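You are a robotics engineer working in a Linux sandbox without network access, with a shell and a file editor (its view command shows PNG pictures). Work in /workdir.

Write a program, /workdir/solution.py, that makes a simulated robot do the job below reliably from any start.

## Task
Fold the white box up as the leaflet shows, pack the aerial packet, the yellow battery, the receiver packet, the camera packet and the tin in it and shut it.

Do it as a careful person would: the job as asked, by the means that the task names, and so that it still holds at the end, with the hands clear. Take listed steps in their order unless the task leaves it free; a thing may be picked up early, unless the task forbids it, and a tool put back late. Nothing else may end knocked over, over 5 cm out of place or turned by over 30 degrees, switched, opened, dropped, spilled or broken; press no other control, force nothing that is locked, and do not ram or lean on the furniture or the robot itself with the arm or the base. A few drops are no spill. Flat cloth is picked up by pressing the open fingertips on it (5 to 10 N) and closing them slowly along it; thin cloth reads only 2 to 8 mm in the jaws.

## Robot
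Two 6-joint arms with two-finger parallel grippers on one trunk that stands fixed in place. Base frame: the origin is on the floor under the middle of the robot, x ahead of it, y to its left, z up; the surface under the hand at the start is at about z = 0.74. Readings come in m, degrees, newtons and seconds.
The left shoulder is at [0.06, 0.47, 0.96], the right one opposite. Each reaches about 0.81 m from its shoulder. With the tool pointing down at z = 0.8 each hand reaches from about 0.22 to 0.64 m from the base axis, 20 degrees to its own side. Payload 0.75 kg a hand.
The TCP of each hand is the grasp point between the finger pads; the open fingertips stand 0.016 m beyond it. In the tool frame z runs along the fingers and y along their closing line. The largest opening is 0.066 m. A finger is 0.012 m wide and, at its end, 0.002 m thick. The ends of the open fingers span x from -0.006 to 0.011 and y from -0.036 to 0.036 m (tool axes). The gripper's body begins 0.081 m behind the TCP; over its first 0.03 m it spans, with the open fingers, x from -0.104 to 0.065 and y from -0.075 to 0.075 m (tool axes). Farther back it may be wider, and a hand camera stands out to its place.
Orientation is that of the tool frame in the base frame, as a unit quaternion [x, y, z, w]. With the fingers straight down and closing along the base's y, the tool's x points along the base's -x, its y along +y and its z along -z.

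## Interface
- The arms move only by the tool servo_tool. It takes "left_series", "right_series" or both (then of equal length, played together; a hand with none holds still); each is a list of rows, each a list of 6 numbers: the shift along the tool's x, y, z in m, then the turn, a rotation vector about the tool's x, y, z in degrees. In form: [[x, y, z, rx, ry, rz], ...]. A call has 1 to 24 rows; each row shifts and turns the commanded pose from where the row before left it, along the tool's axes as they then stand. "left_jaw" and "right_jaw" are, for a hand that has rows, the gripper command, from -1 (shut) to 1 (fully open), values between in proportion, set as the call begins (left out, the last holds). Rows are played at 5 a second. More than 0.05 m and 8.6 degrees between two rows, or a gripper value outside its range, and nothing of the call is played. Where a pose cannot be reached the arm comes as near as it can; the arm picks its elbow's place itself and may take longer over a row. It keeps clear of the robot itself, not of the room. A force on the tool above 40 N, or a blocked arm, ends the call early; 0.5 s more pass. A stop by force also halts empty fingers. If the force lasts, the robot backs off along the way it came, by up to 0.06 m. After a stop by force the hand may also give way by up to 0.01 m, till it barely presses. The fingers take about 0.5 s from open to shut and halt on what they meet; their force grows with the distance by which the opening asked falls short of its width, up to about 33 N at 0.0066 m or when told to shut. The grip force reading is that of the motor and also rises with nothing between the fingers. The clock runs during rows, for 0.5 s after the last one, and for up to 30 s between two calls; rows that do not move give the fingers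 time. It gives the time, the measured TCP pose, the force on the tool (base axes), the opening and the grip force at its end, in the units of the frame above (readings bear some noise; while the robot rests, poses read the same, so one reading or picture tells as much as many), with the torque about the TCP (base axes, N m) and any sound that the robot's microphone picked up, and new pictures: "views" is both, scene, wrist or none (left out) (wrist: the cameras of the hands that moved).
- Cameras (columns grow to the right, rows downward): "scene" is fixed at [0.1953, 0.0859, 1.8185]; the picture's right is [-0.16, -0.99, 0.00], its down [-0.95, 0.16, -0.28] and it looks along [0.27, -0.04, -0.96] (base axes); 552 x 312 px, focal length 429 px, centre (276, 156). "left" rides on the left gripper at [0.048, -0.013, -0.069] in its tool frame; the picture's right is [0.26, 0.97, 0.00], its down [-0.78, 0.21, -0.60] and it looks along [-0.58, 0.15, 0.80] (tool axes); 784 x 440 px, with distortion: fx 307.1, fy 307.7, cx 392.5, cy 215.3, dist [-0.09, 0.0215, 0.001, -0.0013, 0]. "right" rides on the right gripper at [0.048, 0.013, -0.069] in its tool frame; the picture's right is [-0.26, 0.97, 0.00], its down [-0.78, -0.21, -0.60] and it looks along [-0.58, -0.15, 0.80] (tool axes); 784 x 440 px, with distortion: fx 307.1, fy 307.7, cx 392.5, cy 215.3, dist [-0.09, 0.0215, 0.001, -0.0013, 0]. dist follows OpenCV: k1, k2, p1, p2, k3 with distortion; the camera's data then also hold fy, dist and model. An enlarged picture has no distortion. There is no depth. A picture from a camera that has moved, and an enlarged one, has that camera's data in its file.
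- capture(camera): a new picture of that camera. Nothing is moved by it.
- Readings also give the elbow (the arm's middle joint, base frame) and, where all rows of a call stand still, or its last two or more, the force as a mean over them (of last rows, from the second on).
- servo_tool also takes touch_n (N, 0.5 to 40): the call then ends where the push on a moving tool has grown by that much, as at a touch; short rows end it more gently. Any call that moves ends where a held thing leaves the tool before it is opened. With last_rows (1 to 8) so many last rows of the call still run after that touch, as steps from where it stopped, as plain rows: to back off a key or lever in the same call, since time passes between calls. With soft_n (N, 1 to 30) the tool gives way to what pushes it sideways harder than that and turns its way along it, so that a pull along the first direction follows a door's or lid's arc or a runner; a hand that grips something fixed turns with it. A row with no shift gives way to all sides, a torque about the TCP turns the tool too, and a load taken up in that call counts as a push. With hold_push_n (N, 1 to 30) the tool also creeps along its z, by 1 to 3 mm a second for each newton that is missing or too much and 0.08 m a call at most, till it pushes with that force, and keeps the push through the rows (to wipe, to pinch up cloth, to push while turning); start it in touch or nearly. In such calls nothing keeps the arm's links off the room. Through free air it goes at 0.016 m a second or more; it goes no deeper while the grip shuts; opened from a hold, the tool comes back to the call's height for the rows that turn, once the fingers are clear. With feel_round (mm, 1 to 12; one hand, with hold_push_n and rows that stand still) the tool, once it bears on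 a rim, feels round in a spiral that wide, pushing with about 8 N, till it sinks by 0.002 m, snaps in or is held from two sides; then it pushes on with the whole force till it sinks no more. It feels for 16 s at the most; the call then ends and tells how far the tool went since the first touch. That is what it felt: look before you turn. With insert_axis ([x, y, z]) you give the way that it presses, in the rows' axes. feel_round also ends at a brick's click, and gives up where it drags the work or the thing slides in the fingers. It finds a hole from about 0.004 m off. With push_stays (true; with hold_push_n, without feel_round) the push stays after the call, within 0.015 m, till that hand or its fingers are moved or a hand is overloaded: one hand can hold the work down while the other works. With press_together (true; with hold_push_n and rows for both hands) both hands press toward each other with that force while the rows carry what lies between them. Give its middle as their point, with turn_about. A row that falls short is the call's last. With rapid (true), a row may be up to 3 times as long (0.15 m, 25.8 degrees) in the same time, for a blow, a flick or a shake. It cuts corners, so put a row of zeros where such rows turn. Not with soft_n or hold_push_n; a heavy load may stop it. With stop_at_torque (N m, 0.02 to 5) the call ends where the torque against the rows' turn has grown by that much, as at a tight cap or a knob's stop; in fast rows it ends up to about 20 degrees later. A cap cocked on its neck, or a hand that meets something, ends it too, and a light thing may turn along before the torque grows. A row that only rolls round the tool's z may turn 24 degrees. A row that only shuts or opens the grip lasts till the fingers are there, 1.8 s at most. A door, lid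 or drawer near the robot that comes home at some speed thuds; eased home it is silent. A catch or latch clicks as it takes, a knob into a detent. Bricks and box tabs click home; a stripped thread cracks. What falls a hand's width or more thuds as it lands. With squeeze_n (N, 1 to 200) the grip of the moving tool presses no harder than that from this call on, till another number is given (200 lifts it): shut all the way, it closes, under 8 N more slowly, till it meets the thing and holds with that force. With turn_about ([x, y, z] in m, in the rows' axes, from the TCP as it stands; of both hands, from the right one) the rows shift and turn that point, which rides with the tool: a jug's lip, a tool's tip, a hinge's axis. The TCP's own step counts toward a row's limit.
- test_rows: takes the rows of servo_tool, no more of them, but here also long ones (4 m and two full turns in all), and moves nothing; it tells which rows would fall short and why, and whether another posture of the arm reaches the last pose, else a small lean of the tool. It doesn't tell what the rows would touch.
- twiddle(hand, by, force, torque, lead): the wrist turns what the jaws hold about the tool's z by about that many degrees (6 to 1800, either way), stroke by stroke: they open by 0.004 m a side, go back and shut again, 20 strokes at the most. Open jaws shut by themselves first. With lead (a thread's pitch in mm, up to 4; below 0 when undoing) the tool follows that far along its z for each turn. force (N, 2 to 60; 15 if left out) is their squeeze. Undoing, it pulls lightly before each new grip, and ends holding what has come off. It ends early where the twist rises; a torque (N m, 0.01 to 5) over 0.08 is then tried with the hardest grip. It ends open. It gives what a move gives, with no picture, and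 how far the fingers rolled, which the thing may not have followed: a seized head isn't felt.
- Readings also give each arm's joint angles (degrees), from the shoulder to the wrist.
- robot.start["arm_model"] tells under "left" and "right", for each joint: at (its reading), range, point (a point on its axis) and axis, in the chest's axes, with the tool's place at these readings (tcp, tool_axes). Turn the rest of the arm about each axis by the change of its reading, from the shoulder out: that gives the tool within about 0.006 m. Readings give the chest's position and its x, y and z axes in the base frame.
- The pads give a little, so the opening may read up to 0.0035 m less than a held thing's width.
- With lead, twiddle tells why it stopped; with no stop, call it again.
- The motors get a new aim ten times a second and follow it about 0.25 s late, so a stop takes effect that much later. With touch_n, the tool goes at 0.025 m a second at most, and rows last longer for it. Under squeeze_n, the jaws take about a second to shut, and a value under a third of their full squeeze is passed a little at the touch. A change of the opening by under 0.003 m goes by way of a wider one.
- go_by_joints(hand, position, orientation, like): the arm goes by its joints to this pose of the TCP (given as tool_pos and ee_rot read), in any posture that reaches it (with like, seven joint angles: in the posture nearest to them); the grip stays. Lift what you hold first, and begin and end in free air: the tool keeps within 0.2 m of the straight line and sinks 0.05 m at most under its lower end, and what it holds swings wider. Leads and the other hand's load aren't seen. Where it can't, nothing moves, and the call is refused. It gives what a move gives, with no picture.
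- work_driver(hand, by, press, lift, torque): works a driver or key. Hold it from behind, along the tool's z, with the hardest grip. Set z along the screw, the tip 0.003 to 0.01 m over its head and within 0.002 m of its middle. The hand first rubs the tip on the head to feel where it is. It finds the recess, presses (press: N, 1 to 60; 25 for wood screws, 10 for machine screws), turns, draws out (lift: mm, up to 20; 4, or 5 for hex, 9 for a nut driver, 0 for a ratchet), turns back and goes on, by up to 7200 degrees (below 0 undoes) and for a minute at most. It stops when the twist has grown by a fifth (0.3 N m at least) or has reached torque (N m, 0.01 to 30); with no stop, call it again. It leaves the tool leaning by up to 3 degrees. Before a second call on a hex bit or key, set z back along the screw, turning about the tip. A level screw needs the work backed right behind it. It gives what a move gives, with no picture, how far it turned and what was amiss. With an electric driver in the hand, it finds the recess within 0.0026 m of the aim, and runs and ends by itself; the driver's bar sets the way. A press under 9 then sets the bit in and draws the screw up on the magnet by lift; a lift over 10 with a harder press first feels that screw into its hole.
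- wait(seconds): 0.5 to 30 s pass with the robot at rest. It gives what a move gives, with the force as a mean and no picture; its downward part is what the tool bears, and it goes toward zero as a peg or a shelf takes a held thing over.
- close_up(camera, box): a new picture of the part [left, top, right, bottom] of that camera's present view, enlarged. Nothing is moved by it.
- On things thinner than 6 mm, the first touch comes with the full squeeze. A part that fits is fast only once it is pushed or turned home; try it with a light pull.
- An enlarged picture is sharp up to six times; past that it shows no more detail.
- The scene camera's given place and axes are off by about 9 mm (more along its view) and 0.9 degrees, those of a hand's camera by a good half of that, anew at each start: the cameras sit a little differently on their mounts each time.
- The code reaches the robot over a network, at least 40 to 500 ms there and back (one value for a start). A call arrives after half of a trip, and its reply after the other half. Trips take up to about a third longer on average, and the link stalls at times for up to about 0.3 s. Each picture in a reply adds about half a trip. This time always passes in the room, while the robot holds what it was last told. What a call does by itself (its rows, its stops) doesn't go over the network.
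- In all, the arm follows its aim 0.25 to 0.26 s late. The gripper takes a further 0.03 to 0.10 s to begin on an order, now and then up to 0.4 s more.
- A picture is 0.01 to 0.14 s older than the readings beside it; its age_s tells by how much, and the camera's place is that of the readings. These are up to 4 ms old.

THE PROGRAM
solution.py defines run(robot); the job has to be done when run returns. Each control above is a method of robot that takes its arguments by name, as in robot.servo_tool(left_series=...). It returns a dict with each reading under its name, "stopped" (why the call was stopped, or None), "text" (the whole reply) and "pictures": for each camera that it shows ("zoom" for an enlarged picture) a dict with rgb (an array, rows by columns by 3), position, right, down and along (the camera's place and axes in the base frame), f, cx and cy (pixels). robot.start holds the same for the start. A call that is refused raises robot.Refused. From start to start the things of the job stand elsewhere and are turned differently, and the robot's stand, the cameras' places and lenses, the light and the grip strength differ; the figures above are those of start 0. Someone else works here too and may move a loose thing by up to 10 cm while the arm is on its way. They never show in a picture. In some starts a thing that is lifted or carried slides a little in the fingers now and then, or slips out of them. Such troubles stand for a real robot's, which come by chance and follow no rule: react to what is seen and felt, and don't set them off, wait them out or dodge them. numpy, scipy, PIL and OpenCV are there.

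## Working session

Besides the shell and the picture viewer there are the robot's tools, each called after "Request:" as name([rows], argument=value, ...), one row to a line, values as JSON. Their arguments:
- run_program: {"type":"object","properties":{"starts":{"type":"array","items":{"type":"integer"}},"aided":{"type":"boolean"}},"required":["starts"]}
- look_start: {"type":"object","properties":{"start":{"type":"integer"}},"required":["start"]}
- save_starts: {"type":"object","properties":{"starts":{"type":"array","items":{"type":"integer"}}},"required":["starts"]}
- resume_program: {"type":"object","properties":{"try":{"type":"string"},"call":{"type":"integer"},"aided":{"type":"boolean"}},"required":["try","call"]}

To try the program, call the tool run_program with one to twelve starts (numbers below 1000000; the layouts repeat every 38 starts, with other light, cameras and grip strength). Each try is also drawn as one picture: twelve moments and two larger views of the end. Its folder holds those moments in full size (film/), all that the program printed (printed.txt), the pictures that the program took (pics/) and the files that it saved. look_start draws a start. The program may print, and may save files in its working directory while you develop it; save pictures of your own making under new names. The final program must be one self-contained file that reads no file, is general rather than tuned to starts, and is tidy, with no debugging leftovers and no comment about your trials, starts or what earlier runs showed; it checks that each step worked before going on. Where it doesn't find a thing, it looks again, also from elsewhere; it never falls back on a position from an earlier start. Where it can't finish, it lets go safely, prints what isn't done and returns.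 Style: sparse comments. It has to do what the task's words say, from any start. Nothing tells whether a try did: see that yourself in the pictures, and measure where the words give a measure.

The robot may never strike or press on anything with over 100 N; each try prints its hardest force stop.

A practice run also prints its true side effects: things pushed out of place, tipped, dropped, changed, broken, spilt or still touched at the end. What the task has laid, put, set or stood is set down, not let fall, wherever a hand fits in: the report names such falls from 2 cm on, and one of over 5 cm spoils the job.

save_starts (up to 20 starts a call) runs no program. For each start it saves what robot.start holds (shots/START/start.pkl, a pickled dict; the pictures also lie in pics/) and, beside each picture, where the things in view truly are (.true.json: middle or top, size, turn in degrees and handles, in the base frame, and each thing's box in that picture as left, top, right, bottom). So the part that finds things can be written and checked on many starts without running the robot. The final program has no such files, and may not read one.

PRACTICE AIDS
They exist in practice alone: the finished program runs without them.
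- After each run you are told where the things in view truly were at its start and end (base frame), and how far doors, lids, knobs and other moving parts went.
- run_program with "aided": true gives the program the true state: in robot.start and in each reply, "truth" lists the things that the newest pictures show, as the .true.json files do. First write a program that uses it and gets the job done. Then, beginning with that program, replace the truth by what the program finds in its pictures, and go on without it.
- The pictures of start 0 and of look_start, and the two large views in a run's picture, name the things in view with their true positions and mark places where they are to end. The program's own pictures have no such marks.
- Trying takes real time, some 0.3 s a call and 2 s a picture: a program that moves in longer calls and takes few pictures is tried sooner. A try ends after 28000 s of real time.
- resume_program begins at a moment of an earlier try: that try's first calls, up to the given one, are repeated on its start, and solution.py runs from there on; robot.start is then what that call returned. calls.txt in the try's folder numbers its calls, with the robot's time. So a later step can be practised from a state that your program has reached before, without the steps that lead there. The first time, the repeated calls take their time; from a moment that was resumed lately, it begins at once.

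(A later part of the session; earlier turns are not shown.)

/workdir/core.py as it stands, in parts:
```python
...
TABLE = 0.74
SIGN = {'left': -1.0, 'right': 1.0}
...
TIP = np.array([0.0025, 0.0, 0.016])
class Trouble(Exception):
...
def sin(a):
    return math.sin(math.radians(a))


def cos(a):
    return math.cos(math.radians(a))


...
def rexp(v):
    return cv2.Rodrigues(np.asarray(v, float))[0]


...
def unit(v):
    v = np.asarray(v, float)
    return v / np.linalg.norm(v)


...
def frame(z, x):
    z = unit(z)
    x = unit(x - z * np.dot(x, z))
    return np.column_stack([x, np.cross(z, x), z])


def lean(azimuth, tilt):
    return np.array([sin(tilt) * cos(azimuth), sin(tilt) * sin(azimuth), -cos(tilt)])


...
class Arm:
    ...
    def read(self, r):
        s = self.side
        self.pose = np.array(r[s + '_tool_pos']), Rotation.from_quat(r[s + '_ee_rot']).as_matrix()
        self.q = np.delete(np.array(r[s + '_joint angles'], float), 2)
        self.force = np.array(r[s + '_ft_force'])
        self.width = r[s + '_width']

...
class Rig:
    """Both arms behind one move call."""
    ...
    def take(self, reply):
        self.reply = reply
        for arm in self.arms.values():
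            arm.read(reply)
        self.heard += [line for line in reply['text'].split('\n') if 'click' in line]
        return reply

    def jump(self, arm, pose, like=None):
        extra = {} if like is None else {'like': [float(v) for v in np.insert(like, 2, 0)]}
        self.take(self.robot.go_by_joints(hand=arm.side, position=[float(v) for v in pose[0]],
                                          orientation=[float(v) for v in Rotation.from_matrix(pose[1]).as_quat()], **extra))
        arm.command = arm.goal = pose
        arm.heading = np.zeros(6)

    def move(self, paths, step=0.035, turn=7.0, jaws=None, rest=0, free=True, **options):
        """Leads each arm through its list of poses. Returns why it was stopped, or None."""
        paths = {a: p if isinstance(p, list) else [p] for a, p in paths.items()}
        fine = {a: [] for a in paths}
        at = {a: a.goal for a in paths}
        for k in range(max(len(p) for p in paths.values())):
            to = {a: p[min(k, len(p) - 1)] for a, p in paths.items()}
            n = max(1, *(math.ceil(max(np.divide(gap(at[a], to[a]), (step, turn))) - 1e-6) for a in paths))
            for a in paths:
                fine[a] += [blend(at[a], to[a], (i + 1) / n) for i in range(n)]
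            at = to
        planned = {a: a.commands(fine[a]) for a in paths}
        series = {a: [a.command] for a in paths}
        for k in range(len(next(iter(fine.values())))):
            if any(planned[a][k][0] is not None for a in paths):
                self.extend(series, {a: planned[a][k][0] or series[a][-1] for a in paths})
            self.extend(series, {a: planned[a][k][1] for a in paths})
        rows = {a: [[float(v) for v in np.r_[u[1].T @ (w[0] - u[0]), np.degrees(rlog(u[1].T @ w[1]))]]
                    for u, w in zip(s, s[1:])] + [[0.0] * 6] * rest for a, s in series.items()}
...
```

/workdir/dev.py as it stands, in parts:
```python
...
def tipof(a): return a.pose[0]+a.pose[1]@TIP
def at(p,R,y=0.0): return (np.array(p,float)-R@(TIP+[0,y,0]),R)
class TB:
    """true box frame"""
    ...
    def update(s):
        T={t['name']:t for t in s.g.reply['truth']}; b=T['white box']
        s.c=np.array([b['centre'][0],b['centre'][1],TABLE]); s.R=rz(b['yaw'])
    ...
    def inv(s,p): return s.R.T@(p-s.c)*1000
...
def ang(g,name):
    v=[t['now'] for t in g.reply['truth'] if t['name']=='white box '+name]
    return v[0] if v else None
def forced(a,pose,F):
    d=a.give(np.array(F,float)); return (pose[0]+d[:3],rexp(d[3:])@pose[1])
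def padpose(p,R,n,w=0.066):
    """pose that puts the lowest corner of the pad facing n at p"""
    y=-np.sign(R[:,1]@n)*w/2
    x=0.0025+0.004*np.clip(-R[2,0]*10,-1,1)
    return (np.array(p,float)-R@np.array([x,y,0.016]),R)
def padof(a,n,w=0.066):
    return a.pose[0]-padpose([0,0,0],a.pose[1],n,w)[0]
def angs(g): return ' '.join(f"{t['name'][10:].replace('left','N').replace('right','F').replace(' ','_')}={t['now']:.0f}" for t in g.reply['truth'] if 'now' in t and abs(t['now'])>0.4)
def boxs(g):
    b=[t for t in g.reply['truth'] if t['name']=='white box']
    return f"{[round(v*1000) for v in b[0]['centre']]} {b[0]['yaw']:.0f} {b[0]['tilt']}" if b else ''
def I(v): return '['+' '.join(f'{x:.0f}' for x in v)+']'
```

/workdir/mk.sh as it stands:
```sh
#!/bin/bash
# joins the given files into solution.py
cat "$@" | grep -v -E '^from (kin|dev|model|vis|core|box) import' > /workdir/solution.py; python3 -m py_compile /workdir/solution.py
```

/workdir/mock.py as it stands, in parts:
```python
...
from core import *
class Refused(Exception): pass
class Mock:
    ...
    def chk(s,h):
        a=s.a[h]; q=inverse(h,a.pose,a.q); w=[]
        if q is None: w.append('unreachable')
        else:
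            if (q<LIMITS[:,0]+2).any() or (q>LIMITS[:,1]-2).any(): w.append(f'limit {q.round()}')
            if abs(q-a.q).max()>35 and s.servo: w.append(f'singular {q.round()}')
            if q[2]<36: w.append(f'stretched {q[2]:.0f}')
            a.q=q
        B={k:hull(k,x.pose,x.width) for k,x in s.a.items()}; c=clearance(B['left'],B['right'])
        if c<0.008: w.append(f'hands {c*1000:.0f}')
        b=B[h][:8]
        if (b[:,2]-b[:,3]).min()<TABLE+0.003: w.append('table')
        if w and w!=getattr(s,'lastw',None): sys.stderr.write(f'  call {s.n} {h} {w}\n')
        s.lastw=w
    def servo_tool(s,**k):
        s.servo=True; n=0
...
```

View /workdir/v/a.png

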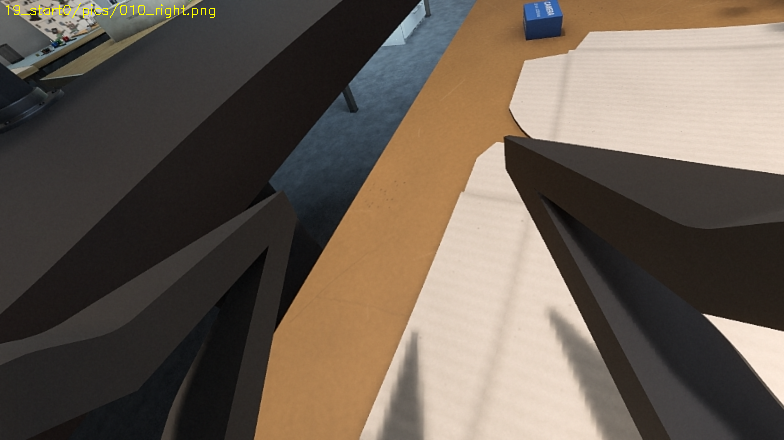

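```bash
cd /workdir
cat > box.py <<'EOF'
from core import *

# ---------------------------------------------------------------- the box
# Its frame: origin under the middle of the floor, y toward the lid, z up; millimetres.

CARD = 3.0
X, Y, Z = np.eye(3)


def both(half):
    return half + [(-x, y) for x, y in half[::-1]]


def blank():
    """Each panel: its parent, a point of its crease, its outward direction and its outline in the flat."""
    panels = {
        'floor': (None, None, None, both([(101.5, -81.7), (101.5, 81.6)])),
        'front': ('floor', (0, -81.7), -Y, both([(103.1, -81.7), (103.1, -129.6)])),
        'rim': ('front', (0, -129.6), -Y, both([(99, -129.6), (98.6, -136.5)])),
        'inner': ('rim', (0, -136.5), -Y, both([(98.6, -136.5), (96, -182.7), (73.4, -182.7), (71.5, -185.6),
                                                (40.5, -185.6), (38.7, -182.7)])),
        'back': ('floor', (0, 81.6), Y, both([(101.9, 81.6), (101.9, 129.6)])),
        'lid': ('back', (0, 129.6), Y, both([(97.9, 129.6), (97.9, 282.6)])),
        'flap': ('lid', (0, 282.6), Y, both([(92.7, 282.6), (80.8, 322.8)]))}
    for s, name in ((-1, 'near'), (1, 'far')):
        for part, parent, crease, out, outline in (
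                ('side', 'floor', (101.5, 0), s * X, [(101.5, -78.3), (149.7, -78.3), (149.7, 78.3), (101.5, 78.3)]),
                ('front ear', name + ' side', (0, -78.3), -Y,
                 [(105.1, -78.3), (105.1, -138.4), (138, -138.4), (147.8, -118.5), (147.8, -78.3)]),
                ('back ear', name + ' side', (0, 78.3), Y,
                 [(105.1, 78.3), (105.1, 133.7), (138, 133.7), (147.8, 113.6), (147.8, 78.3)]),
                ('wing', 'lid', (97.1, 0), s * X, [(97.1, 136.6), (105.6, 138), (113.1, 142.6), (120.8, 151.2),
                                                  (129.1, 164.1), (137.4, 180.1), (137.4, 260.8), (97.1, 276.6)])):
            panels[name + ' ' + part] = (parent, (s * crease[0], crease[1]), out, [(s * x, y) for x, y in outline])
    return panels


PANELS = blank()


def spin(axis, angle):
    return rexp(unit(axis) * math.radians(angle))


def panel_frame(name, angles):
    """Turn and shift that take a panel from the flat blank to its folded place."""
    parent, crease, out, _ = PANELS[name]
    if parent is None:
        return np.eye(3), np.zeros(3)
    R, p = panel_frame(parent, angles)
    Q = spin(np.cross(out, Z), angles[name])
    pivot = np.array([*crease, CARD / 2])
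    return R @ Q, p + R @ (pivot - Q @ pivot)
EOF
cat >> dev.py <<'EOF'
TN={'front':'front wall','rim':'wall top','inner':'inner wall','back':'back wall','lid':'lid','flap':'lid flap'}
for _a,_b in (('near','left'),('far','right')):
    for _c,_d in (('side','side'),('front ear','front ear'),('back ear','back ear'),('wing','lid wing')): TN[_a+' '+_c]=_b+' '+_d
def tpose(b,p,R,w=None,n=None):
    """box-frame tip (or pad facing n, opening w mm) -> world pose"""
    R=b.R@R
    if n is None: return (b.p(p)-R@TIP,R)
    return padpose(b.p(p),R,b.R@n,w/1000)
def jawv(w): return w/33-1
def park(g,*arms):
    for a in arms:
        up=(a.goal[0]+[0,0,max(0,0.90-a.goal[0][2])],a.goal[1])
        g.move({a:up})
    for a in arms:
        s=SIGN[a.side]; g.jump(a,(np.array([0.36,-s*0.27,0.95]),frame([0,0,-1],np.array([-1.0,0,0]))))
def press(g,b,a,p,R,F=20):
    R=b.R@R
    g.move({a:[at(b.p(p[0],p[1],70),R),at(b.p(p[0],p[1],16),R)]},jaws={a:-1})
    g.move({a:forced(a,at(b.p(p[0],p[1],5),R),-4*Z)},step=0.004,free=False)
    a.held=a.pose
    g.move({a:forced(a,a.held,-F*Z)},step=0.005,free=False)
def unpress(g,b,a,h=70):
    g.move({a:[a.held,(a.held[0]+[0,0,h/1000],a.held[1])]},step=0.02)
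EOF
sed -i 's/^                for a in paths:\n                    a.command = a.goal = a.pose//' core.py
python3 - <<'EOF'
import re
s=open('/workdir/core.py').read()
s=s.replace("""                for a in paths:
                    a.command = a.goal = a.pose
""","""                for a in self.arms.values() if reply['stopped'] else paths:
                    a.command = a.goal = a.pose
""")
open('/workdir/core.py','w').write(s)
s=open('/workdir/mock.py').read()
s=s.replace("        if w and w!=","        bb=B[h]; d=np.hypot(np.maximum(bb[:,0]-0.175,0),np.maximum(bb[:,2]-0.835,0))-bb[:,3]\n        if d.min()<0.006: w.append(f'platform {d.min()*1000:.0f}')\n        if w and w!=")
s=s.replace("if w and w!=getattr(s,'lastw',None): sys.stderr.write(f'  call {s.n} {h} {w}\\n')\n        s.lastw=w","key=(s.n,h,tuple(x.split()[0] for x in w))\n        if w and key not in SEEN: sys.stderr.write(f'  call {s.n} {h} {w}\\n')\n        SEEN.add(key)")
s=s.replace("class Refused","SEEN=set()\nclass Refused",1)
s=s.replace("b=B[h][:8]\n        if (b[:,2]-b[:,3]).min()<TABLE+0.003","b=B[h][:8]\n        if (b[:,2]-b[:,3]).min()<TABLE+0.003")
open('/workdir/mock.py','w').write(s)
EOF
cat > e12.py <<'EOF'
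def side(g,b,sg):
    L,R=g.arms['left'],g.arms['right']; name='near' if sg<0 else 'far'
    cur={'n':Z,'w':66}
    def tip(): return b.inv(padof(R,b.R@cur['n'],cur['w']/1000))
    def s(tag,st=None): print(tag,I(tip()),'F',I(b.R.T@R.force),'w',round(R.width*1000),'L',I(b.R.T@L.force),boxs(g),angs(g),st or '')
    b.update()
    el=45; RR=frame(lean(90,90-el),sg*X); EX=sg*124; RL=frame(lean(-70,35),np.array([0,1.0,0]))
    g.jump(R,tpose(b,[EX,-170,110],RR,66,Z)); g.jump(L,tpose(b,[sg*70,60,130],RL))
    press(g,b,L,[sg*70,30],RL); b.update()
    cur['w']=W=30
    def go(tag,y,z,F,**k): s(tag,g.move({R:forced(R,tpose(b,[EX,y,z],RR,W,Z),b.R@np.array(F,float))},step=0.004,free=False,**k))
    g.move({R:tpose(b,[EX,-148,20],RR,W,Z)},jaws={R:jawv(W)}); g.move({R:tpose(b,[EX,-146,9],RR,W,Z)},step=0.005)
    go('touch',-146,0,[0,0,-2]); z0=tip()[2]
    for i in range(4): go('in',tip()[1]+2,z0,[0,min(4*i+4,10),0])
    y0=tip()[1]
    for th in (10,20,38):
        N=10*min(1,(70-th)/50); t=0.5
        go(f'th{th}',y0+60-60*cos(th),z0+60*sin(th),[0,N*cos(th)+t*sin(th),-N*sin(th)+t*cos(th)])
    off=np.array([0,y0+138.4,z0])
    g.move({R:[tpose(b,[EX,y0-6,z0+38],RR,W,Z),tpose(b,[EX,y0-8,z0+4],RR,W,Z)]},step=0.01); s('low')
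    if ang(g,TN[name+' front ear'])<8: raise Trouble('ear')
    g.move({R:tpose(b,[EX,y0+15,z0+4],RR,W,Z)},step=0.01)
    G=np.array([EX,-78.3-30*cos(el),1.5+30*sin(el)])
    g.move({R:tpose(b,G+off,RR)},step=0.006); s('under')
    g.move({R:R.goal},jaws={R:-1},rest=4); s('grip'); H=np.array([sg*101.5,0,1.5])
    for th in (15,30,46):
        Q=spin(-sg*Y,th); s(f'side{th}',g.move({R:tpose(b,H+Q@(G-H)+off,Q@RR)},step=0.006,turn=3,free=False))
    Q=spin(-sg*Y,26); g.move({R:tpose(b,H+Q@(G-H)+off,Q@RR)},step=0.006,turn=4,free=False)
    g.move({R:R.goal},jaws={R:jawv(20)},rest=3); s('open')
    g.move({R:(R.goal[0]-0.06*R.goal[1][:,2],R.goal[1])}); s('out'); b.update()
    n=-sg*X; cur['n']=n; cur['w']=66; PY=-25
    def rot(t):
        z=spin(-sg*Y,t)@lean(90,30); return frame(z,-Y)
    g.jump(R,tpose(b,[sg*150,PY-30,120],rot(0),66,n))
    g.move({R:[tpose(b,[sg*156,PY,50],rot(0),66,n),tpose(b,[sg*156,PY,z0+7],rot(0),66,n)]},jaws={R:1},step=0.015); s('beside')
    for th in (25,40,55,70,85):
        e=np.array([sg*(101.5+48*cos(th)),PY,z0+48*sin(th)-14-0.1*(th-25)])
        s(f'push{th}',g.move({R:forced(R,tpose(b,e,rot(0),66,n),b.R@n*4)},step=0.005,free=False))
    b.update()
    def wall(th): return tpose(b,H+spin(-sg*Y,th)@(sg*18*X)+[0,PY,z0],rot(th-90))
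    g.move({R:wall(80)},step=0.008); s('straddle')
    g.move({R:R.goal},jaws={R:-1},rest=4); s('grip')
    for th in (100,113):
        s(f'over{th}',g.move({R:wall(th)},step=0.005,turn=4,free=False))
    g.move({R:wall(92)},step=0.005,turn=4,free=False)
    g.move({R:R.goal},jaws={R:0.5},rest=3); s('open')
    unpress(g,b,L); park(g,R,L); s('parked')
def run(robot):
    g=Rig(robot); b=TB(g)
    side(g,b,-1); side(g,b,1)
EOF
./mk.sh core.py box.py dev.py e12.py && sed -i 's/^    if ang(g,TN.*//' solution.py && python3 mock.py 9 2>&1 | head -40; ./mk.sh core.py box.py dev.py e12.py
```

```text
  call 4 left ['table']
  call 21 right ['table']
  call 38 left ['hands 7']
  call 39 right ['hands 5']
  call 40 left ['hands 4']
  call 47 left ['table']
  call 64 right ['table']
mock ok: calls 86 time 168 pictures 0
```

```bash
cd /workdir && sed -i 's/    unpress(g,b,L); park(g,R,L); s(.parked.)/    g.move({R:(R.goal[0]+[0,-0.03,0.08],R.goal[1])}); park(g,R); unpress(g,b,L); park(g,L); s("parked")/' e12.py && ./mk.sh core.py box.py dev.py e12.py
```

```text
(no output)
```

Request:
run_program(starts=[9], aided=true)

```text
start 9: the program ran to its end; ended at 146 s after 88 calls; force stops 1, the hardest at 42 N; side effects: none; picture: runs/020_start9/film.png
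truly, at the start (base frame, m): white box middle [0.406, -0.065, 0.741], turned -5.0 degrees; aerial packet middle [0.555, 0.364, 0.751], turned 133.0 degrees; white box inside top [0.407, -0.064, 0.743], turned -5.0 degrees; yellow battery middle [0.314, -0.41, 0.75], turned 108.0 degrees; receiver packet middle [0.301, 0.372, 0.75], turned -95.0 degrees; camera packet middle [0.367, 0.508, 0.751], turned -70.0 degrees; tin middle [0.48, -0.374, 0.751], turned -159.0 degrees; white box lid flap middle [0.432, 0.236, 0.741], turned to 0.0 degrees (shut 90.0, open 0.0); white box lid middle [0.424, 0.14, 0.741], turned to 0.0 degrees (shut 90.0, open 0.0); white box left lid wing middle [0.309, 0.153, 0.741], turned to 0.0 degrees (shut 90.0, open 0.0); white box right lid wing middle [0.539, 0.134, 0.741], turned to 0.0 degrees (shut 90.0, open 0.0); white box left front ear middle [0.272, -0.162, 0.741], turned to -0.0 degrees (shut 90.0, open 0.0); white box back wall middle [0.415, 0.04, 0.741], turned to -0.0 degrees (shut 90.0, open 0.0); white box front wall middle [0.397, -0.171, 0.741], turned to -0.0 degrees (shut 90.0, open 0.0); white box wall top middle [0.395, -0.198, 0.741], turned to -0.0 degrees (shut 90.0, open 0.0); white box left side middle [0.281, -0.055, 0.741], turned to 0.0 degrees (shut 90.0, open 0.0)
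truly, at the end (base frame, m): white box middle [0.415, -0.047, 0.742], turned -5.0 degrees; aerial packet middle [0.555, 0.364, 0.751], turned 133.0 degrees; white box inside top [0.415, -0.045, 0.743], turned -5.0 degrees; yellow battery middle [0.314, -0.41, 0.75], turned 108.0 degrees; receiver packet middle [0.301, 0.372, 0.75], turned -95.0 degrees; camera packet middle [0.367, 0.508, 0.751], turned -70.0 degrees; tin middle [0.48, -0.374, 0.751], turned -159.0 degrees; white box inner wall middle [0.403, -0.207, 0.742], turned to 0.7 degrees (shut 90.0, open 0.0); white box lid flap middle [0.439, 0.254, 0.741], turned to -0.0 degrees (shut 90.0, open 0.0); white box wall top middle [0.405, -0.18, 0.742], turned to 1.0 degrees (shut 90.0, open 0.0); white box left lid wing middle [0.317, 0.171, 0.742], turned to 0.3 degrees (shut 90.0, open 0.0); white box front wall middle [0.407, -0.153, 0.741], turned to -0.0 degrees (shut 90.0, open 0.0); white box left front ear middle [0.286, -0.142, 0.759], turned to 23.5 degrees (shut 90.0, open 0.0); white box lid middle [0.432, 0.159, 0.741], turned to 0.0 degrees (shut 90.0, open 0.0); white box right front ear middle [0.515, -0.161, 0.767], turned to 22.5 degrees (shut 90.0, open 0.0); white box left back ear middle [0.3, 0.068, 0.748], turned to 1.1 degrees (shut 90.0, open 0.0)
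truly, parts that move: white box lid flap turns from 90 (shut) to 0 (open) degrees: 0 at the start, 0 to 0 on the way, -0 at the end; white box lid turns from 90 (shut) to 0 (open) degrees: 0 at the start, -0.2 to 0 on the way, 0 at the end; white box left lid wing turns from 90 (shut) to 0 (open) degrees: 0 at the start, 0 to 0.3 on the way, 0.3 at the end; white box right lid wing turns from 90 (shut) to 0 (open) degrees: 0 at the start, 0 to 0 on the way, 0 at the end; white box left front ear turns from 90 (shut) to 0 (open) degrees: -0 at the start, -0 to 46.8 on the way, 23.5 at the end; white box back wall turns from 90 (shut) to 0 (open) degrees: -0 at the start, -0 to 2.2 on the way, -0 at the end; white box front wall turns from 90 (shut) to 0 (open) degrees: -0 at the start, -2.1 to 0.1 on the way, -0 at the end; white box wall top turns from 90 (shut) to 0 (open) degrees: -0 at the start, -0 to 1 on the way, 1 at the end
k_ear=1 
th38 [125 -124 48] F [1 -4 0] w 30 L [-2 4 28] [422, -49, 741] -4 0 F_front_ear=42 F_back_ear=1 
low [124 -148 14] F [-5 -2 3] w 30 L [0 3 26] [422, -49, 741] -4 0 F_front_ear=16 F_side=1 F_back_ear=1 
under [124 -112 20] F [-2 -1 -2] w 30 L [-0 3 27] [422, -49, 741] -4 0 F_front_ear=32 F_side=1 F_back_ear=1 
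grip [125 -111 20] F [0 -0 -0] w 2 L [-1 3 26] [422, -49, 741] -4 0 F_front_ear=47 F_side=2 F_back_ear=1 
side15 [118 -113 23] F [7 2 -5] w 2 L [-0 2 27] [422, -49, 741] -4 0 F_front_ear=46 F_side=16 F_back_ear=1 
side30 [116 -115 26] F [10 5 -7] w 2 L [-2 4 28] [422, -49, 741] -4 0 F_front_ear=46 F_side=31 F_back_ear=1 
side46 [112 -119 27] F [7 0 -3] w 2 L [-2 3 27] [421, -49, 741] -4 0 F_front_ear=46 F_side=47 F_back_ear=1 
open [114 -112 26] F [-3 -2 2] w 20 L [-0 2 26] [421, -49, 741] -4 0 F_front_ear=41 F_side=23 F_back_ear=1 
out [97 -152 65] F [3 3 -4] w 20 L [-0 2 26] [421, -49, 741] -4 0 F_side=21 F_front_ear=23 F_back_ear=1 
beside [152 -29 9] F [-3 -3 1] w 66 L [-0 2 26] [421, -49, 741] -4 0 F_side=21 F_front_ear=23 F_back_ear=1 
push25 [145 -21 17] F [10 5 -1] w 66 L [-0 3 27] [421, -50, 741] -4 0 F_side=24 F_front_ear=23 F_back_ear=1 
push40 [139 -21 27] F [12 6 -2] w 66 L [-1 3 27] [421, -50, 741] -4 0 F_side=38 F_back_ear=1 F_front_ear=23 
push55 [131 -21 35] F [12 6 -2] w 66 L [-1 2 28] [421, -50, 741] -4 0 F_side=53 F_back_ear=1 F_front_ear=23 
push70 [120 -21 42] F [12 6 -0] w 66 L [0 4 26] [421, -50, 741] -4 0 F_side=68 F_back_ear=1 F_front_ear=23 
push85 [109 -21 45] F [10 5 1] w 66 L [1 2 26] [421, -50, 741] -4 0 F_side=82 F_back_ear=1 F_front_ear=23 
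straddle [140 -27 21] F [-8 -5 1] w 66 L [0 1 26] [421, -50, 741] -4 0 F_side=40 F_front_ear=23 F_back_ear=1 
grip [139 -29 24] F [-7 -6 11] w 3 L [2 1 24] [421, -50, 741] -4 0 F_side=77 F_back_ear=1 F_front_ear=23 
over100 [132 -33 33] F [4 -5 5] w 3 L [-8 10 26] [422, -50, 741] -4 0 F_side=94 F_back_ear=1 F_front_ear=23 
over113 [131 -39 37] F [-4 -6 1] w 3 L [-2 3 5] [423, -49, 742] -5 0 F_side=99 F_back_ear=1 F_front_ear=23 back_wall=0 front_wall=-2 wall_top=1 inner_wall=1 stopped in row 4 (right hand): the arm was blocked (hand on the other arm); the commanded pose is now the measured one
open [140 -24 36] F [-1 -1 2] w 50 L [-0 -0 -0] [422, -47, 742] -3 0 F_side=53 F_front_ear=22 F_back_ear=1 front_wall=-1 wall_top=1 inner_wall=1 
parked [-45 -257 183] F [2 2 -1] w 50 L [4 -3 -1] [415, -47, 742] -5 0 inner_wall=1 wall_top=1 N_front_ear=24 F_front_ear=22 N_back_ear=1
```

```bash
cd /workdir && cat > pr.sh <<'EOF'
#!/bin/bash
# head of the newest printout (the tool reply shows the tail)
f=$(ls -d runs/* | tail -1)/printed.txt
head -c -1900 $f | cut -c1-${1:-170}
EOF
chmod +x pr.sh; ./pr.sh
```

```text
touch [-124 -146 2] F [-5 -16 19] w 30 L [4 -7 20] [405, -63, 741] -5 0  
in [-125 -143 3] F [-2 -8 -2] w 31 L [2 -3 23] [405, -63, 741] -5 0  
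in [-125 -142 3] F [-3 -17 1] w 32 L [-1 4 29] [405, -62, 741] -5 0  
in [-126 -141 3] F [-5 -21 -0] w 32 L [-2 6 31] [405, -62, 741] -5 0  
in [-126 -140 3] F [-5 -22 1] w 32 L [-2 7 32] [405, -62, 741] -6 0  
th10 [-126 -139 8] F [-1 -13 -3] w 32 L [-1 5 28] [405, -62, 741] -6 0 N_front_ear=5 
th20 [-126 -137 18] F [-4 -16 -0] w 31 L [-1 4 29] [406, -61, 741] -6 0 N_front_ear=14 
th38 [-126 -129 36] F [-3 -10 2] w 30 L [1 2 26] [406, -61, 741] -6 0 N_front_ear=33 
low [-124 -148 6] F [-1 -1 3] w 30 L [1 1 25] [406, -61, 741] -6 0 N_front_ear=11 N_side=1 
under [-122 -113 11] F [-1 -2 -3] w 30 L [1 0 24] [406, -61, 741] -6 0 N_front_ear=28 N_side=1 
grip [-122 -112 13] F [5 3 -3] w 2 L [0 2 27] [406, -61, 742] -6 0 N_front_ear=46 N_back_ear=1 
side15 [-116 -110 21] F [-1 6 -6] w 2 L [3 -3 25] [406, -62, 743] -5 1 N_front_ear=45 N_side=11 N_back_ear=1 back_wall=1 
side30 [-112 -109 25] F [-2 3 -3] w 2 L [3 -4 18] [405, -61, 742] -5 0 N_front_ear=46 N_side=22 N_back_ear=1 
side46 [-106 -107 29] F [-3 2 2] w 2 L [3 -4 22] [405, -61, 741] -5 0 N_front_ear=47 N_side=38 N_back_ear=1 
open [-113 -109 24] F [2 2 -3] w 20 L [1 -2 24] [405, -61, 741] -5 0 N_front_ear=37 N_side=17 N_back_ear=1 
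out [-94 -153 58] F [4 1 -4] w 20 L [1 -0 23] [405, -61, 741] -5 0 N_side=16 N_front_ear=24 N_back_ear=1 
beside [-152 -20 25] F [-7 -17 21] w 66 L [2 2 21] [405, -61, 741] -5 0 N_side=16 N_back_ear=1 N_front_ear=24 
push25 [-147 -17 25] F [1 2 -0] w 66 L [0 -2 5] [406, -60, 741] -5 0 N_side=16 N_back_ear=1 N_front_ear=24 stopped in row 3 (right hand): the force on the tool passed its
push40 [-136 -20 28] F [-9 -2 8] w 66 L [3 -0 0] [408, -59, 741] -5 0 N_side=16 N_back_ear=1 N_front_ear=24 
push55 [-121 -23 33] F [-1 -1 -1] w 66 L [-2 3 4] [408, -59, 741] -5 0 N_side=16 N_back_ear=1 N_front_ear=24 
push70 [-110 -24 35] F [-3 -3 1] w 66 L [-0 2 2] [408, -59, 741] -5 0 N_side=16 N_back_ear=1 N_front_ear=24 
push85 [-98 -24 35] F [-3 -3 2] w 66 L [0 1 1] [408, -59, 741] -5 0 N_side=16 N_back_ear=1 N_front_ear=24 
straddle [-136 -25 20] F [3 3 -2] w 66 L [-0 0 1] [408, -59, 741] -5 0 N_side=16 N_front_ear=24 N_back_ear=1 
grip [-137 -26 19] F [-2 -1 11] w 0 L [1 -2 -3] [408, -59, 741] -5 0 N_side=15 N_front_ear=24 N_back_ear=1 
over100 [-143 -22 35] F [-21 -12 20] w 0 L [10 5 -2] [422, -50, 741] -5 0 N_side=15 N_front_ear=24 N_back_ear=1 
over113 [-142 -22 36] F [0 0 4] w 0 L [-2 4 6] [423, -50, 741] -5 0 N_side=15 N_front_ear=24 N_back_ear=1 stopped in row 1 (right hand): the arm was blocked (hand on the 
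open [-131 -25 30] F [-3 -2 9] w 50 L [1 -3 -2] [423, -50, 741] -5 0 N_side=15 N_front_ear=24 N_back_ear=1 
parked [-37 -183 180] F [2 1 -2] w 50 L [4 -1 -0] [423, -51, 741] -4 0 N_front_ear=24 N_back_ear=1 
touch [124 -145 8] F [-13 -9 15] w 29 L [1 -1 22] [421, -49, 741] -4 0 F_back_ear=1 
in [123 -141 9] F [-2 -4 -2] w 30 L [-1 4 25] [421, -49, 741] -4 0 F_back_ear=1 
in [124 -140 9] F [-5 -14 2] w 31 L [-2 4 25] [421, -49, 741] -4 0 F_back_ear=1 
in [125 -140 9] F [-6 -14 2] w 31 L [-2 6 28] [422, -49, 741] -4 0 F_back_ear=1 
in [125 -139 9] F [-5 -15 2] w 31 L [-2 5 28] [422, -49, 741] -4 0 F_back_ear=1 
th10 [125 -137 21] F [6 -9 -1] w 31 L [-2 5 27] [422, -49, 741] -4 0 F_front_ear=12 F_back_ear=1 
th20 [125 -134 33] F [-2 -11 1] w 31 L [-1 4 27] [422, -49, 741] -4 0 F_front_ear=24 F_back_ear=1 
th38 [125 -124 48] F [1 -4 0] w 30 L [-2 4 28] [422, -49, 741] -4 0 F_front_ear=42 F_back_ear=1 
low [124 -148 14] F [-5 -2 3] w 30 L [0 3 26] [422, -49, 741] -4 0 F_front_ear=16 F_side=1 F_back_ear=1 
under [124 -112 20] F [-2 -1 -2] w 30 L [-0 3 27] [422, -49, 741] -4 0 F_front_ear=32 F_side=1 F_back_ear=1 
grip [125 -111 20] F [0 -0 -0] w 2 L [-1 3 26] [422, -49, 741] -4 0 F_front_ear=47 F_side=2 F_back_ear=1 
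side15 [118 -113 23] F [7 2 -5] w 2 L [-0 2 27] [422, -49, 741] -4 0 F_front_ear=46 F_side=16 F_back_ear=1 
side30 [116 -115 26] F [10 5 -7] w 2 L [-2 4 28] [422, -49, 741] -
```

```bash
cd /workdir
cat > e13.py <<'EOF'
def run(robot):
    g=Rig(robot); b=TB(g); L,R=g.arms['left'],g.arms['right']
    def s(tag,st=None): print(tag,I(b.inv(tipof(R))),'F',I(b.R.T@R.force),'L',I(b.R.T@L.force),boxs(g),angs(g),(st or '')[:60])
    RL=frame(lean(-70,38),np.array([0,1.0,0]))
    g.jump(L,tpose(b,[0,70,130],RL)); press(g,b,L,[10,45],RL); b.update()
    RR=frame(lean(80,25),-Y)
    g.jump(R,tpose(b,[160,-60,120],RR))
    def P(th,r=38): return tpose(b,[101.5+r*cos(th)+3*sin(th),-35,6+1.5+r*sin(th)-3*cos(th)],RR)
    g.move({R:[tpose(b,[150,-35,60],RR),P(30)]},jaws={R:-1},step=0.02); last=30
    for to,wait in ((110,0),(130,0),(150,0),(150,20),(172,0),(172,0)):
        s('push',g.move({R:[forced(R,P(t),b.R@np.array([-sin(t),0,cos(t)])*3) for t in np.linspace(last,to,8)]},step=0.008,free=False))
        if wait: g.take(robot.wait(seconds=wait))
        last=45
        g.move({R:[P(t) for t in np.linspace(to,last,6)]},step=0.012); s('back')
    g.take(robot.wait(seconds=30)); s('later')
EOF
./mk.sh core.py box.py dev.py e13.py
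```

```text
(no output)
```

Request:
resume_program(try="020_start9", call=88, aided=true)

```text
start 9: the program ran to its end; ended at 250 s after 20 calls; force stops 1, the hardest at 42 N; side effects: spares box is still touched; picture: runs/021_start9/film.png
truly, at the start (base frame, m): white box middle [0.406, -0.065, 0.741], turned -5.0 degrees; aerial packet middle [0.555, 0.364, 0.751], turned 133.0 degrees; white box inside top [0.407, -0.064, 0.743], turned -5.0 degrees; yellow battery middle [0.314, -0.41, 0.75], turned 108.0 degrees; receiver packet middle [0.301, 0.372, 0.75], turned -95.0 degrees; camera packet middle [0.367, 0.508, 0.751], turned -70.0 degrees; tin middle [0.48, -0.374, 0.751], turned -159.0 degrees; white box lid flap middle [0.432, 0.236, 0.741], turned to 0.0 degrees (shut 90.0, open 0.0); white box lid middle [0.424, 0.14, 0.741], turned to 0.0 degrees (shut 90.0, open 0.0); white box left lid wing middle [0.309, 0.153, 0.741], turned to 0.0 degrees (shut 90.0, open 0.0); white box right lid wing middle [0.539, 0.134, 0.741], turned to 0.0 degrees (shut 90.0, open 0.0); white box left front ear middle [0.272, -0.162, 0.741], turned to -0.0 degrees (shut 90.0, open 0.0); white box back wall middle [0.415, 0.04, 0.741], turned to -0.0 degrees (shut 90.0, open 0.0); white box front wall middle [0.397, -0.171, 0.741], turned to -0.0 degrees (shut 90.0, open 0.0); white box wall top middle [0.395, -0.198, 0.741], turned to -0.0 degrees (shut 90.0, open 0.0); white box left side middle [0.281, -0.055, 0.741], turned to 0.0 degrees (shut 90.0, open 0.0)
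truly, at the end (base frame, m): white box middle [0.407, -0.048, 0.741], turned -8.0 degrees; aerial packet middle [0.555, 0.364, 0.751], turned 133.0 degrees; white box inside top [0.407, -0.047, 0.743], turned -8.0 degrees; yellow battery middle [0.314, -0.41, 0.75], turned 108.0 degrees; receiver packet middle [0.301, 0.372, 0.75], turned -95.0 degrees; camera packet middle [0.367, 0.508, 0.751], turned -70.0 degrees; white box right side middle [0.511, -0.063, 0.765], turned to 81.3 degrees (shut 90.0, open 0.0); white box back wall middle [0.421, 0.056, 0.741], turned to 0.2 degrees (shut 90.0, open 0.0); white box right front ear middle [0.497, -0.169, 0.765], turned to -1.2 degrees (shut 90.0, open 0.0); white box right back ear middle [0.526, 0.042, 0.765], turned to -1.2 degrees (shut 90.0, open 0.0); white box left back ear middle [0.297, 0.073, 0.748], turned to 1.2 degrees (shut 90.0, open 0.0); white box left side middle [0.283, -0.032, 0.748], turned to 14.9 degrees (shut 90.0, open 0.0); white box lid middle [0.434, 0.156, 0.742], turned to -0.2 degrees (shut 90.0, open 0.0); white box front wall middle [0.392, -0.153, 0.742], turned to -0.0 degrees (shut 90.0, open 0.0); leaflet middle [0.701, -0.015, 0.873], turned -84.0 degrees; white box wall top middle [0.389, -0.18, 0.742], turned to 0.5 degrees (shut 90.0, open 0.0)
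truly, parts that move: white box lid flap turns from 90 (shut) to 0 (open) degrees: 0 at the start, 0 to 0 on the way, -0 at the end; white box lid turns from 90 (shut) to 0 (open) degrees: 0 at the start, -0.2 to 0.4 on the way, -0.2 at the end; white box left lid wing turns from 90 (shut) to 0 (open) degrees: 0 at the start, 0 to 0.3 on the way, 0.3 at the end; white box right lid wing turns from 90 (shut) to 0 (open) degrees: 0 at the start, 0 to 0 on the way, 0 at the end; white box left front ear turns from 90 (shut) to 0 (open) degrees: -0 at the start, -0 to 46.8 on the way, 23.5 at the end; white box back wall turns from 90 (shut) to 0 (open) degrees: -0 at the start, -0 to 2.3 on the way, 0.2 at the end; white box front wall turns from 90 (shut) to 0 (open) degrees: -0 at the start, -9.9 to 0.1 on the way, -0 at the end; white box wall top turns from 90 (shut) to 0 (open) degrees: -0 at the start, -0 to 3.8 on the way, 0.5 at the end
push [93 -36 49] F [17 7 2] L [-1 1 30] [414, -47, 744] -5 2 F_side=110 back_wall=2 F_front_ear=23 front_wall=-7 wall_top=4 N_back_ear=1 N_side=15 
back [123 -36 29] F [-4 -4 2] L [5 -4 23] [414, -47, 741] -5 0 F_side=87 F_front_ear=21 N_back_ear=1 N_side=15 
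push [86 -38 40] F [12 4 -1] L [-1 -2 29] [408, -50, 745] -7 2 F_side=117 back_wall=2 F_front_ear=21 F_back_ear=-2 front_wall=-10 wall_top=4 N_back_ear=1 N_side=15 
back [132 -36 32] F [-4 -5 4] L [2 -5 24] [407, -49, 741] -7 0 F_side=55 F_front_ear=12 F_back_ear=-1 N_back_ear=1 N_side=15 
push [73 -34 33] F [10 4 3] L [1 -3 25] [407, -49, 741] -8 0 F_side=136 F_front_ear=-1 F_back_ear=-2 N_back_ear=1 N_side=15 
back [125 -33 26] F [-6 -5 1] L [1 -3 24] [407, -49, 741] -8 0 F_side=73 F_front_ear=7 F_back_ear=-1 N_back_ear=1 N_side=15 
push [72 -35 34] F [8 4 2] L [1 -2 26] [407, -49, 741] -8 0 F_side=134 F_back_ear=-1 wall_top=1 N_back_ear=1 N_side=15 
back [130 -35 33] F [-6 -5 -0] L [0 -2 25] [407, -49, 741] -8 0 F_side=79 F_front_ear=7 F_back_ear=-1 N_back_ear=1 N_side=15 wall_top=0 
push [75 -34 28] F [8 2 12] L [-0 -2 25] [407, -49, 741] -8 0 F_side=138 F_front_ear=-6 F_back_ear=-6 wall_top=1 N_back_ear=1 N_side=15 
back [131 -35 33] F [-6 -4 1] L [0 -2 25] [407, -49, 741] -8 0 F_side=81 F_back_ear=-1 N_back_ear=1 N_side=15 wall_top=1 
push [76 -35 27] F [7 1 13] L [0 -3 24] [407, -49, 741] -8 0 F_side=139 F_front_ear=-8 F_back_ear=-7 wall_top=1 N_back_ear=1 N_side=15 
back [130 -34 31] F [-6 -6 0] L [-1 -1 26] [407, -49, 741] -8 0 F_side=81 F_front_ear=-1 F_back_ear=-1 N_back_ear=1 N_side=15 wall_top=1 
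later [132 -34 30] F [-0 -1 1] L [-0 -1 25] [407, -48, 741] -8 0 F_side=81 F_front_ear=-1 F_back_ear=-1 N_back_ear=1 N_side=15
```

```bash
cd /workdir
cat > e14.py <<'EOF'
def run(robot):
    g=Rig(robot); b=TB(g); L,R=g.arms['left'],g.arms['right']
    RL=frame(lean(-70,38),np.array([0,1.0,0]))
    g.jump(L,tpose(b,[0,50,130],RL)); press(g,b,L,[-20,-5],RL)
    PY=-30; sg=-1; n=-sg*X
    for tag,az,tilt,N,W in (('c75',75,45,6,30),('c90',90,45,6,30),('c105',105,45,6,30),('c90hi',90,45,11,30),('shut90',90,45,6,0),('pad',None,0,4,66)):
        b.update()
        if az: RR=frame(lean(az,tilt),-X); pn=Z; dx=6
        else: RR=frame(lean(72,32),-Y); RR=frame(RR[:,2],np.cross(n,RR[:,2])*np.sign(np.cross(n,RR[:,2])@RR[:,0])); pn=n; dx=0
        def tip(): return b.inv(padof(R,b.R@pn,max(W,1)/1000))
        def go(x,z,F): return g.move({R:forced(R,tpose(b,[x,PY,z],RR,max(W,1),pn),b.R@np.array(F,float))},step=0.004,free=False)
        x=-157-dx
        g.jump(R,tpose(b,[x,PY-20,70],RR,max(W,1),pn))
        g.move({R:tpose(b,[x,PY,20],RR,max(W,1),pn)},jaws={R:jawv(W)}); g.move({R:tpose(b,[x,PY,9],RR,max(W,1),pn)},step=0.005)
        go(x,1,[0,0,-2]); z0=tip()[2]; o=f'{tag} z0 {z0:.1f} '
        for i in range(6):
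            xp=tip()[0]; go(xp+2,z0,[min(2*i+3,N),0,0])
            if i>1 and tip()[0]-xp<0.7: break
        x0=tip()[0]; o+=f'x0 {x0:.1f} z {tip()[2]:.1f} F{I(b.R.T@R.force)} |'
        for dz in (4,8,12,16):
            go(x0,z0+dz,[N,0,0]); t=tip(); a=ang(g,'left side'); o+=f' {t[0]-x0:.0f},{t[2]-z0:.1f}:{a:.1f} {I(b.R.T@R.force)}'
            if a>8 or t[2]-z0>7: break
        g.move({R:[tpose(b,[x0-10,PY,z0+10],RR,max(W,1),pn),tpose(b,[x0-10,PY,z0+40],RR,max(W,1),pn)]},step=0.01)
        print(o,'|',ang(g,'left side'),boxs(g))
EOF
./mk.sh core.py box.py dev.py e14.py; python3 mock.py 0 2>&1 | head -20
```

```text
  call 3 left ['table']
  call 28 right ['hands 7']
  call 40 right ['hands 6']
  call 52 right ['hands 6']
mock ok: calls 77 time 134 pictures 0
```

Request:
run_program(starts=[0], aided=true)

```text
start 0: the program ran to its end; ended at 113 s after 72 calls; force stops 0; side effects: spares box is still touched; picture: runs/022_start0/film.png
truly, at the start (base frame, m): white box middle [0.462, -0.034, 0.741], turned -1.0 degrees; aerial packet middle [0.364, 0.449, 0.751], turned 26.0 degrees; white box inside top [0.463, -0.032, 0.743], turned -1.0 degrees; yellow battery middle [0.47, -0.42, 0.75], turned 4.0 degrees; receiver packet middle [0.505, 0.443, 0.75], turned 167.0 degrees; camera packet middle [0.335, 0.306, 0.751], turned -78.0 degrees; tin middle [0.592, -0.32, 0.751], turned -103.0 degrees; white box lid flap middle [0.466, 0.268, 0.741], turned to 0.0 degrees (shut 90.0, open 0.0); white box lid middle [0.465, 0.172, 0.741], turned to 0.0 degrees (shut 90.0, open 0.0); white box left front ear middle [0.336, -0.14, 0.741], turned to -0.0 degrees (shut 90.0, open 0.0); white box left side middle [0.337, -0.032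, 0.741], turned to 0.0 degrees (shut 90.0, open 0.0); white box left lid wing middle [0.35, 0.177, 0.741], turned to 0.0 degrees (shut 90.0, open 0.0); white box right lid wing middle [0.581, 0.174, 0.741], turned to 0.0 degrees (shut 90.0, open 0.0); white box front wall middle [0.461, -0.14, 0.741], turned to -0.0 degrees (shut 90.0, open 0.0); white box wall top middle [0.461, -0.167, 0.741], turned to -0.0 degrees (shut 90.0, open 0.0); white box inner wall middle [0.46, -0.194, 0.741], turned to -0.0 degrees (shut 90.0, open 0.0)
truly, at the end (base frame, m): white box middle [0.467, -0.03, 0.741], turned 0.0 degrees; aerial packet middle [0.364, 0.449, 0.751], turned 26.0 degrees; white box inside top [0.467, -0.028, 0.743], turned 0.0 degrees; yellow battery middle [0.47, -0.42, 0.75], turned 4.0 degrees; receiver packet middle [0.505, 0.443, 0.75], turned 167.0 degrees; camera packet middle [0.335, 0.306, 0.751], turned -78.0 degrees; tin middle [0.592, -0.32, 0.751], turned -103.0 degrees; white box left side middle [0.341, -0.029, 0.742], turned to 0.4 degrees (shut 90.0, open 0.0); white box back wall middle [0.467, 0.076, 0.741], turned to 0.1 degrees (shut 90.0, open 0.0); white box front wall middle [0.466, -0.136, 0.742], turned to 0.1 degrees (shut 90.0, open 0.0); white box wall top middle [0.466, -0.163, 0.742], turned to -0.0 degrees (shut 90.0, open 0.0); white box left back ear middle [0.342, 0.076, 0.742], turned to 0.1 degrees (shut 90.0, open 0.0); white box right side middle [0.592, -0.03, 0.742], turned to 0.1 degrees (shut 90.0, open 0.0); white box inner wall middle [0.466, -0.19, 0.742], turned to -0.0 degrees (shut 90.0, open 0.0); white box right back ear middle [0.592, 0.075, 0.742], turned to 0.1 degrees (shut 90.0, open 0.0); white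 box right front ear middle [0.592, -0.138, 0.742], turned to -0.0 degrees (shut 90.0, open 0.0)
truly, parts that move: white box lid flap turns from 90 (shut) to 0 (open) degrees: 0 at the start, 0 to 0 on the way, 0 at the end; white box lid turns from 90 (shut) to 0 (open) degrees: 0 at the start, 0 to 0 on the way, 0 at the end; white box left front ear turns from 90 (shut) to 0 (open) degrees: -0 at the start, -0 to 0.1 on the way, 0.1 at the end; white box left side turns from 90 (shut) to 0 (open) degrees: 0 at the start, 0 to 12.2 on the way, 0.4 at the end; white box left lid wing turns from 90 (shut) to 0 (open) degrees: 0 at the start, 0 to 0 on the way, 0 at the end; white box right lid wing turns from 90 (shut) to 0 (open) degrees: 0 at the start, 0 to 0 on the way, 0 at the end; white box front wall turns from 90 (shut) to 0 (open) degrees: -0 at the start, -0 to 0.1 on the way, 0.1 at the end; white box wall top turns from 90 (shut) to 0 (open) degrees: -0 at the start, -0 to -0 on the way, -0 at the end
c75 z0 1.8 x0 -160.6 z 3.2 F[-12 -2 -1] | 11,3.2:0.0 [2 2 -4] 11,8.2:0.0 [1 2 -4] | 0.0 [463, -34, 741] -1 0
c90 z0 0.8 x0 -158.1 z 0.8 F[-16 -7 8] | 1,1.1:0.6 [-2 5 -4] 1,3.0:3.0 [-7 0 -4] 1,5.6:6.0 [-7 0 -5] 10,14.1:0.3 [2 0 -3] | 0.3 [464, -33, 741] -1 0
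c105 z0 0.2 x0 -154.6 z 0.8 F[-15 -8 10] | -0,1.6:1.1 [-4 4 -4] 0,2.6:2.0 [-9 0 -4] 0,6.1:6.1 [-7 0 -6] 1,9.2:10.2 [-6 1 -6] | 0.0 [464, -32, 741] -1 0
c90hi z0 0.9 x0 -157.9 z 0.8 F[-19 -10 11] | 2,0.4:0.1 [-13 1 -3] 2,2.6:3.0 [-13 1 -4] 3,6.1:7.2 [-12 -1 -5] 4,10.2:12.2 [-11 2 -6] | 0.0 [467, -30, 741] 0 0
shut90 z0 0.1 x0 -159.5 z 0.0 F[-17 -9 12] | 0,0.3:0.1 [-3 4 -4] 1,3.0:3.2 [-7 0 -5] 1,5.1:6.2 [-8 -1 -6] 12,14.7:0.5 [2 2 -4] | 0.5 [467, -30, 741] 0 0
pad z0 -0.0 x0 -152.3 z -0.1 F[-13 -3 6] | -0,0.1:0.5 [-3 3 -5] 10,8.8:0.4 [-1 0 -3] | 0.4 [467, -30, 741] 0 0
```

```bash
cd /workdir
cat >> dev.py <<'EOF'
def flip(g,b,a,crease,out,rho,RR,final,name,N=12,dwell=10,half=6,inner=12):
    crease=np.array([*crease,0.0]); out=np.array(out,float)
    def tip(): t=b.inv(tipof(a))-crease; return np.array([t@out,t[2]])
    def pose(u,z): return tpose(b,crease+u*out+z*Z,RR)
    def fp(u,z,fu,fz): return forced(a,pose(u,z),b.R@(fu*out+fz*Z))
    def s(tag,st=None): print(tag,I(tip()),'F',I(b.R.T@a.force),boxs(g),angs(g),(st or '')[:70])
    u=rho+half+7
    g.move({a:[pose(u,60),pose(u,20)]},jaws={a:-1}); g.move({a:pose(u,11)},step=0.005)
    g.move({a:fp(u,3,0,-2)},step=0.004,free=False); z0=tip()[1]
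    for i in range(7):
        up=tip()[0]; g.move({a:fp(up-2,z0,-min(3*i+3,N),0)},step=0.004,free=False)
        if i>2 and up-tip()[0]<0.8: break
    u0=tip()[0]; s(f'{name} contact z0={z0:.1f}')
    def P(th):
        r=rho-inner*np.clip((th-45)/35,0,1); n=N*np.clip((75-th)/40,0,1); t=1+th/40
        return fp(u0-rho+r*cos(th),z0+r*sin(th)+np.clip((th-90)/15,0,3),-n*cos(th)-t*sin(th),-n*sin(th)+t*cos(th))
    last=0
    for th in (15,45,90,final):
        s(f'th{th}',g.move({a:[P(t) for t in np.linspace(last,th,7)[1:]]},step=0.004 if th<50 else 0.008,free=False)); last=th
    if dwell: g.take(g.robot.wait(seconds=dwell)); s('held')
    r=rho-inner
    g.move({a:[pose(u0-rho+r*cos(t)+6*sin(t),z0+r*sin(t)+3-6*cos(t)) for t in np.linspace(final,max(final-70,70),5)]+[pose(u0-rho+20,90)]},step=0.015); s('free')
EOF
cat > e15.py <<'EOF'
def sides(g,b):
    L,R=g.arms['left'],g.arms['right']
    RL=frame(lean(-70,38),Y)
    g.jump(L,tpose(b,[0,70,130],RL)); press(g,b,L,[0,20],RL)
    for sg in (-1,1):
        b.update(); RR=frame(lean(90-sg*-5 if sg>0 else 98,45),sg*X)
        g.jump(R,tpose(b,[sg*150,-50,110],RR))
        flip(g,b,R,(sg*101.5,-20),sg*X,48.2,RR,142,'side')
def ear(g,b,a,sg,e):
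    b.update(); W=66; n=sg*X
    RR=frame(lean(-90*e,22),e*Y)
    def tip(): return b.inv(padof(a,b.R@n,a.width))
    def s(tag,st=None): print(tag,I(tip()),'F',I(b.R.T@a.force),'w',round(a.width*1000),boxs(g),angs(g),(st or '')[:70])
    def P(x,y,z=20,W=66): return tpose(b,[sg*x,e*y,z],RR,W,n)
    g.jump(a,P(112,112,120)) 
    g.move({a:[P(128,112,70),P(128,112)]},jaws={a:1},step=0.02); s('start')
    s('swept',g.move({a:[P(95,112),P(72,100),P(60,78),P(60,50)]},step=0.01,free=False))
    for w in (45,28,14):
        s('pinch',g.move({a:P(100-w/2+(w-14)*-0.13,50,20,w)},jaws={a:jawv(w)},step=0.004,rest=2,free=False))
    g.take(g.robot.wait(seconds=8))
    g.move({a:P(82,50,20,36)},jaws={a:jawv(36)},rest=2,free=False)
    g.move({a:P(82,65,90,36)},step=0.02); s('free')
def run(robot):
    g=Rig(robot); b=TB(g); L,R=g.arms['left'],g.arms['right']
    sides(g,b)
    for sg in (1,-1): ear(g,b,R,sg,-1)
    park(g,R); unpress(g,b,L); park(g,L)
EOF
./mk.sh core.py box.py dev.py e15.py; python3 mock.py 9 2>&1 | head -20
```

```text
  call 3 left ['table']
  call 6 right ['platform 6']
  call 7 right ['platform 4']
  call 21 right ['limit [ 21.  45.  71.  51.  58. 179.]']
  call 22 right ['limit [ 21.  44.  70.  51.  57. 179.]']
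  call 23 right ['limit [ 23.  59.  61.  54.  54. 176.]']
  call 24 right ['limit [ 24.  61.  60.  54.  53. 175.]']
  call 25 right ['limit [ 23.  59.  60.  54.  53. 175.]']
  call 26 right ['limit [ 24.  61.  63.  56.  52. 173.]']
  call 48 right ['platform 2']
  call 49 right ['platform 1']
mock ok: calls 61 time 161 pictures 0
```

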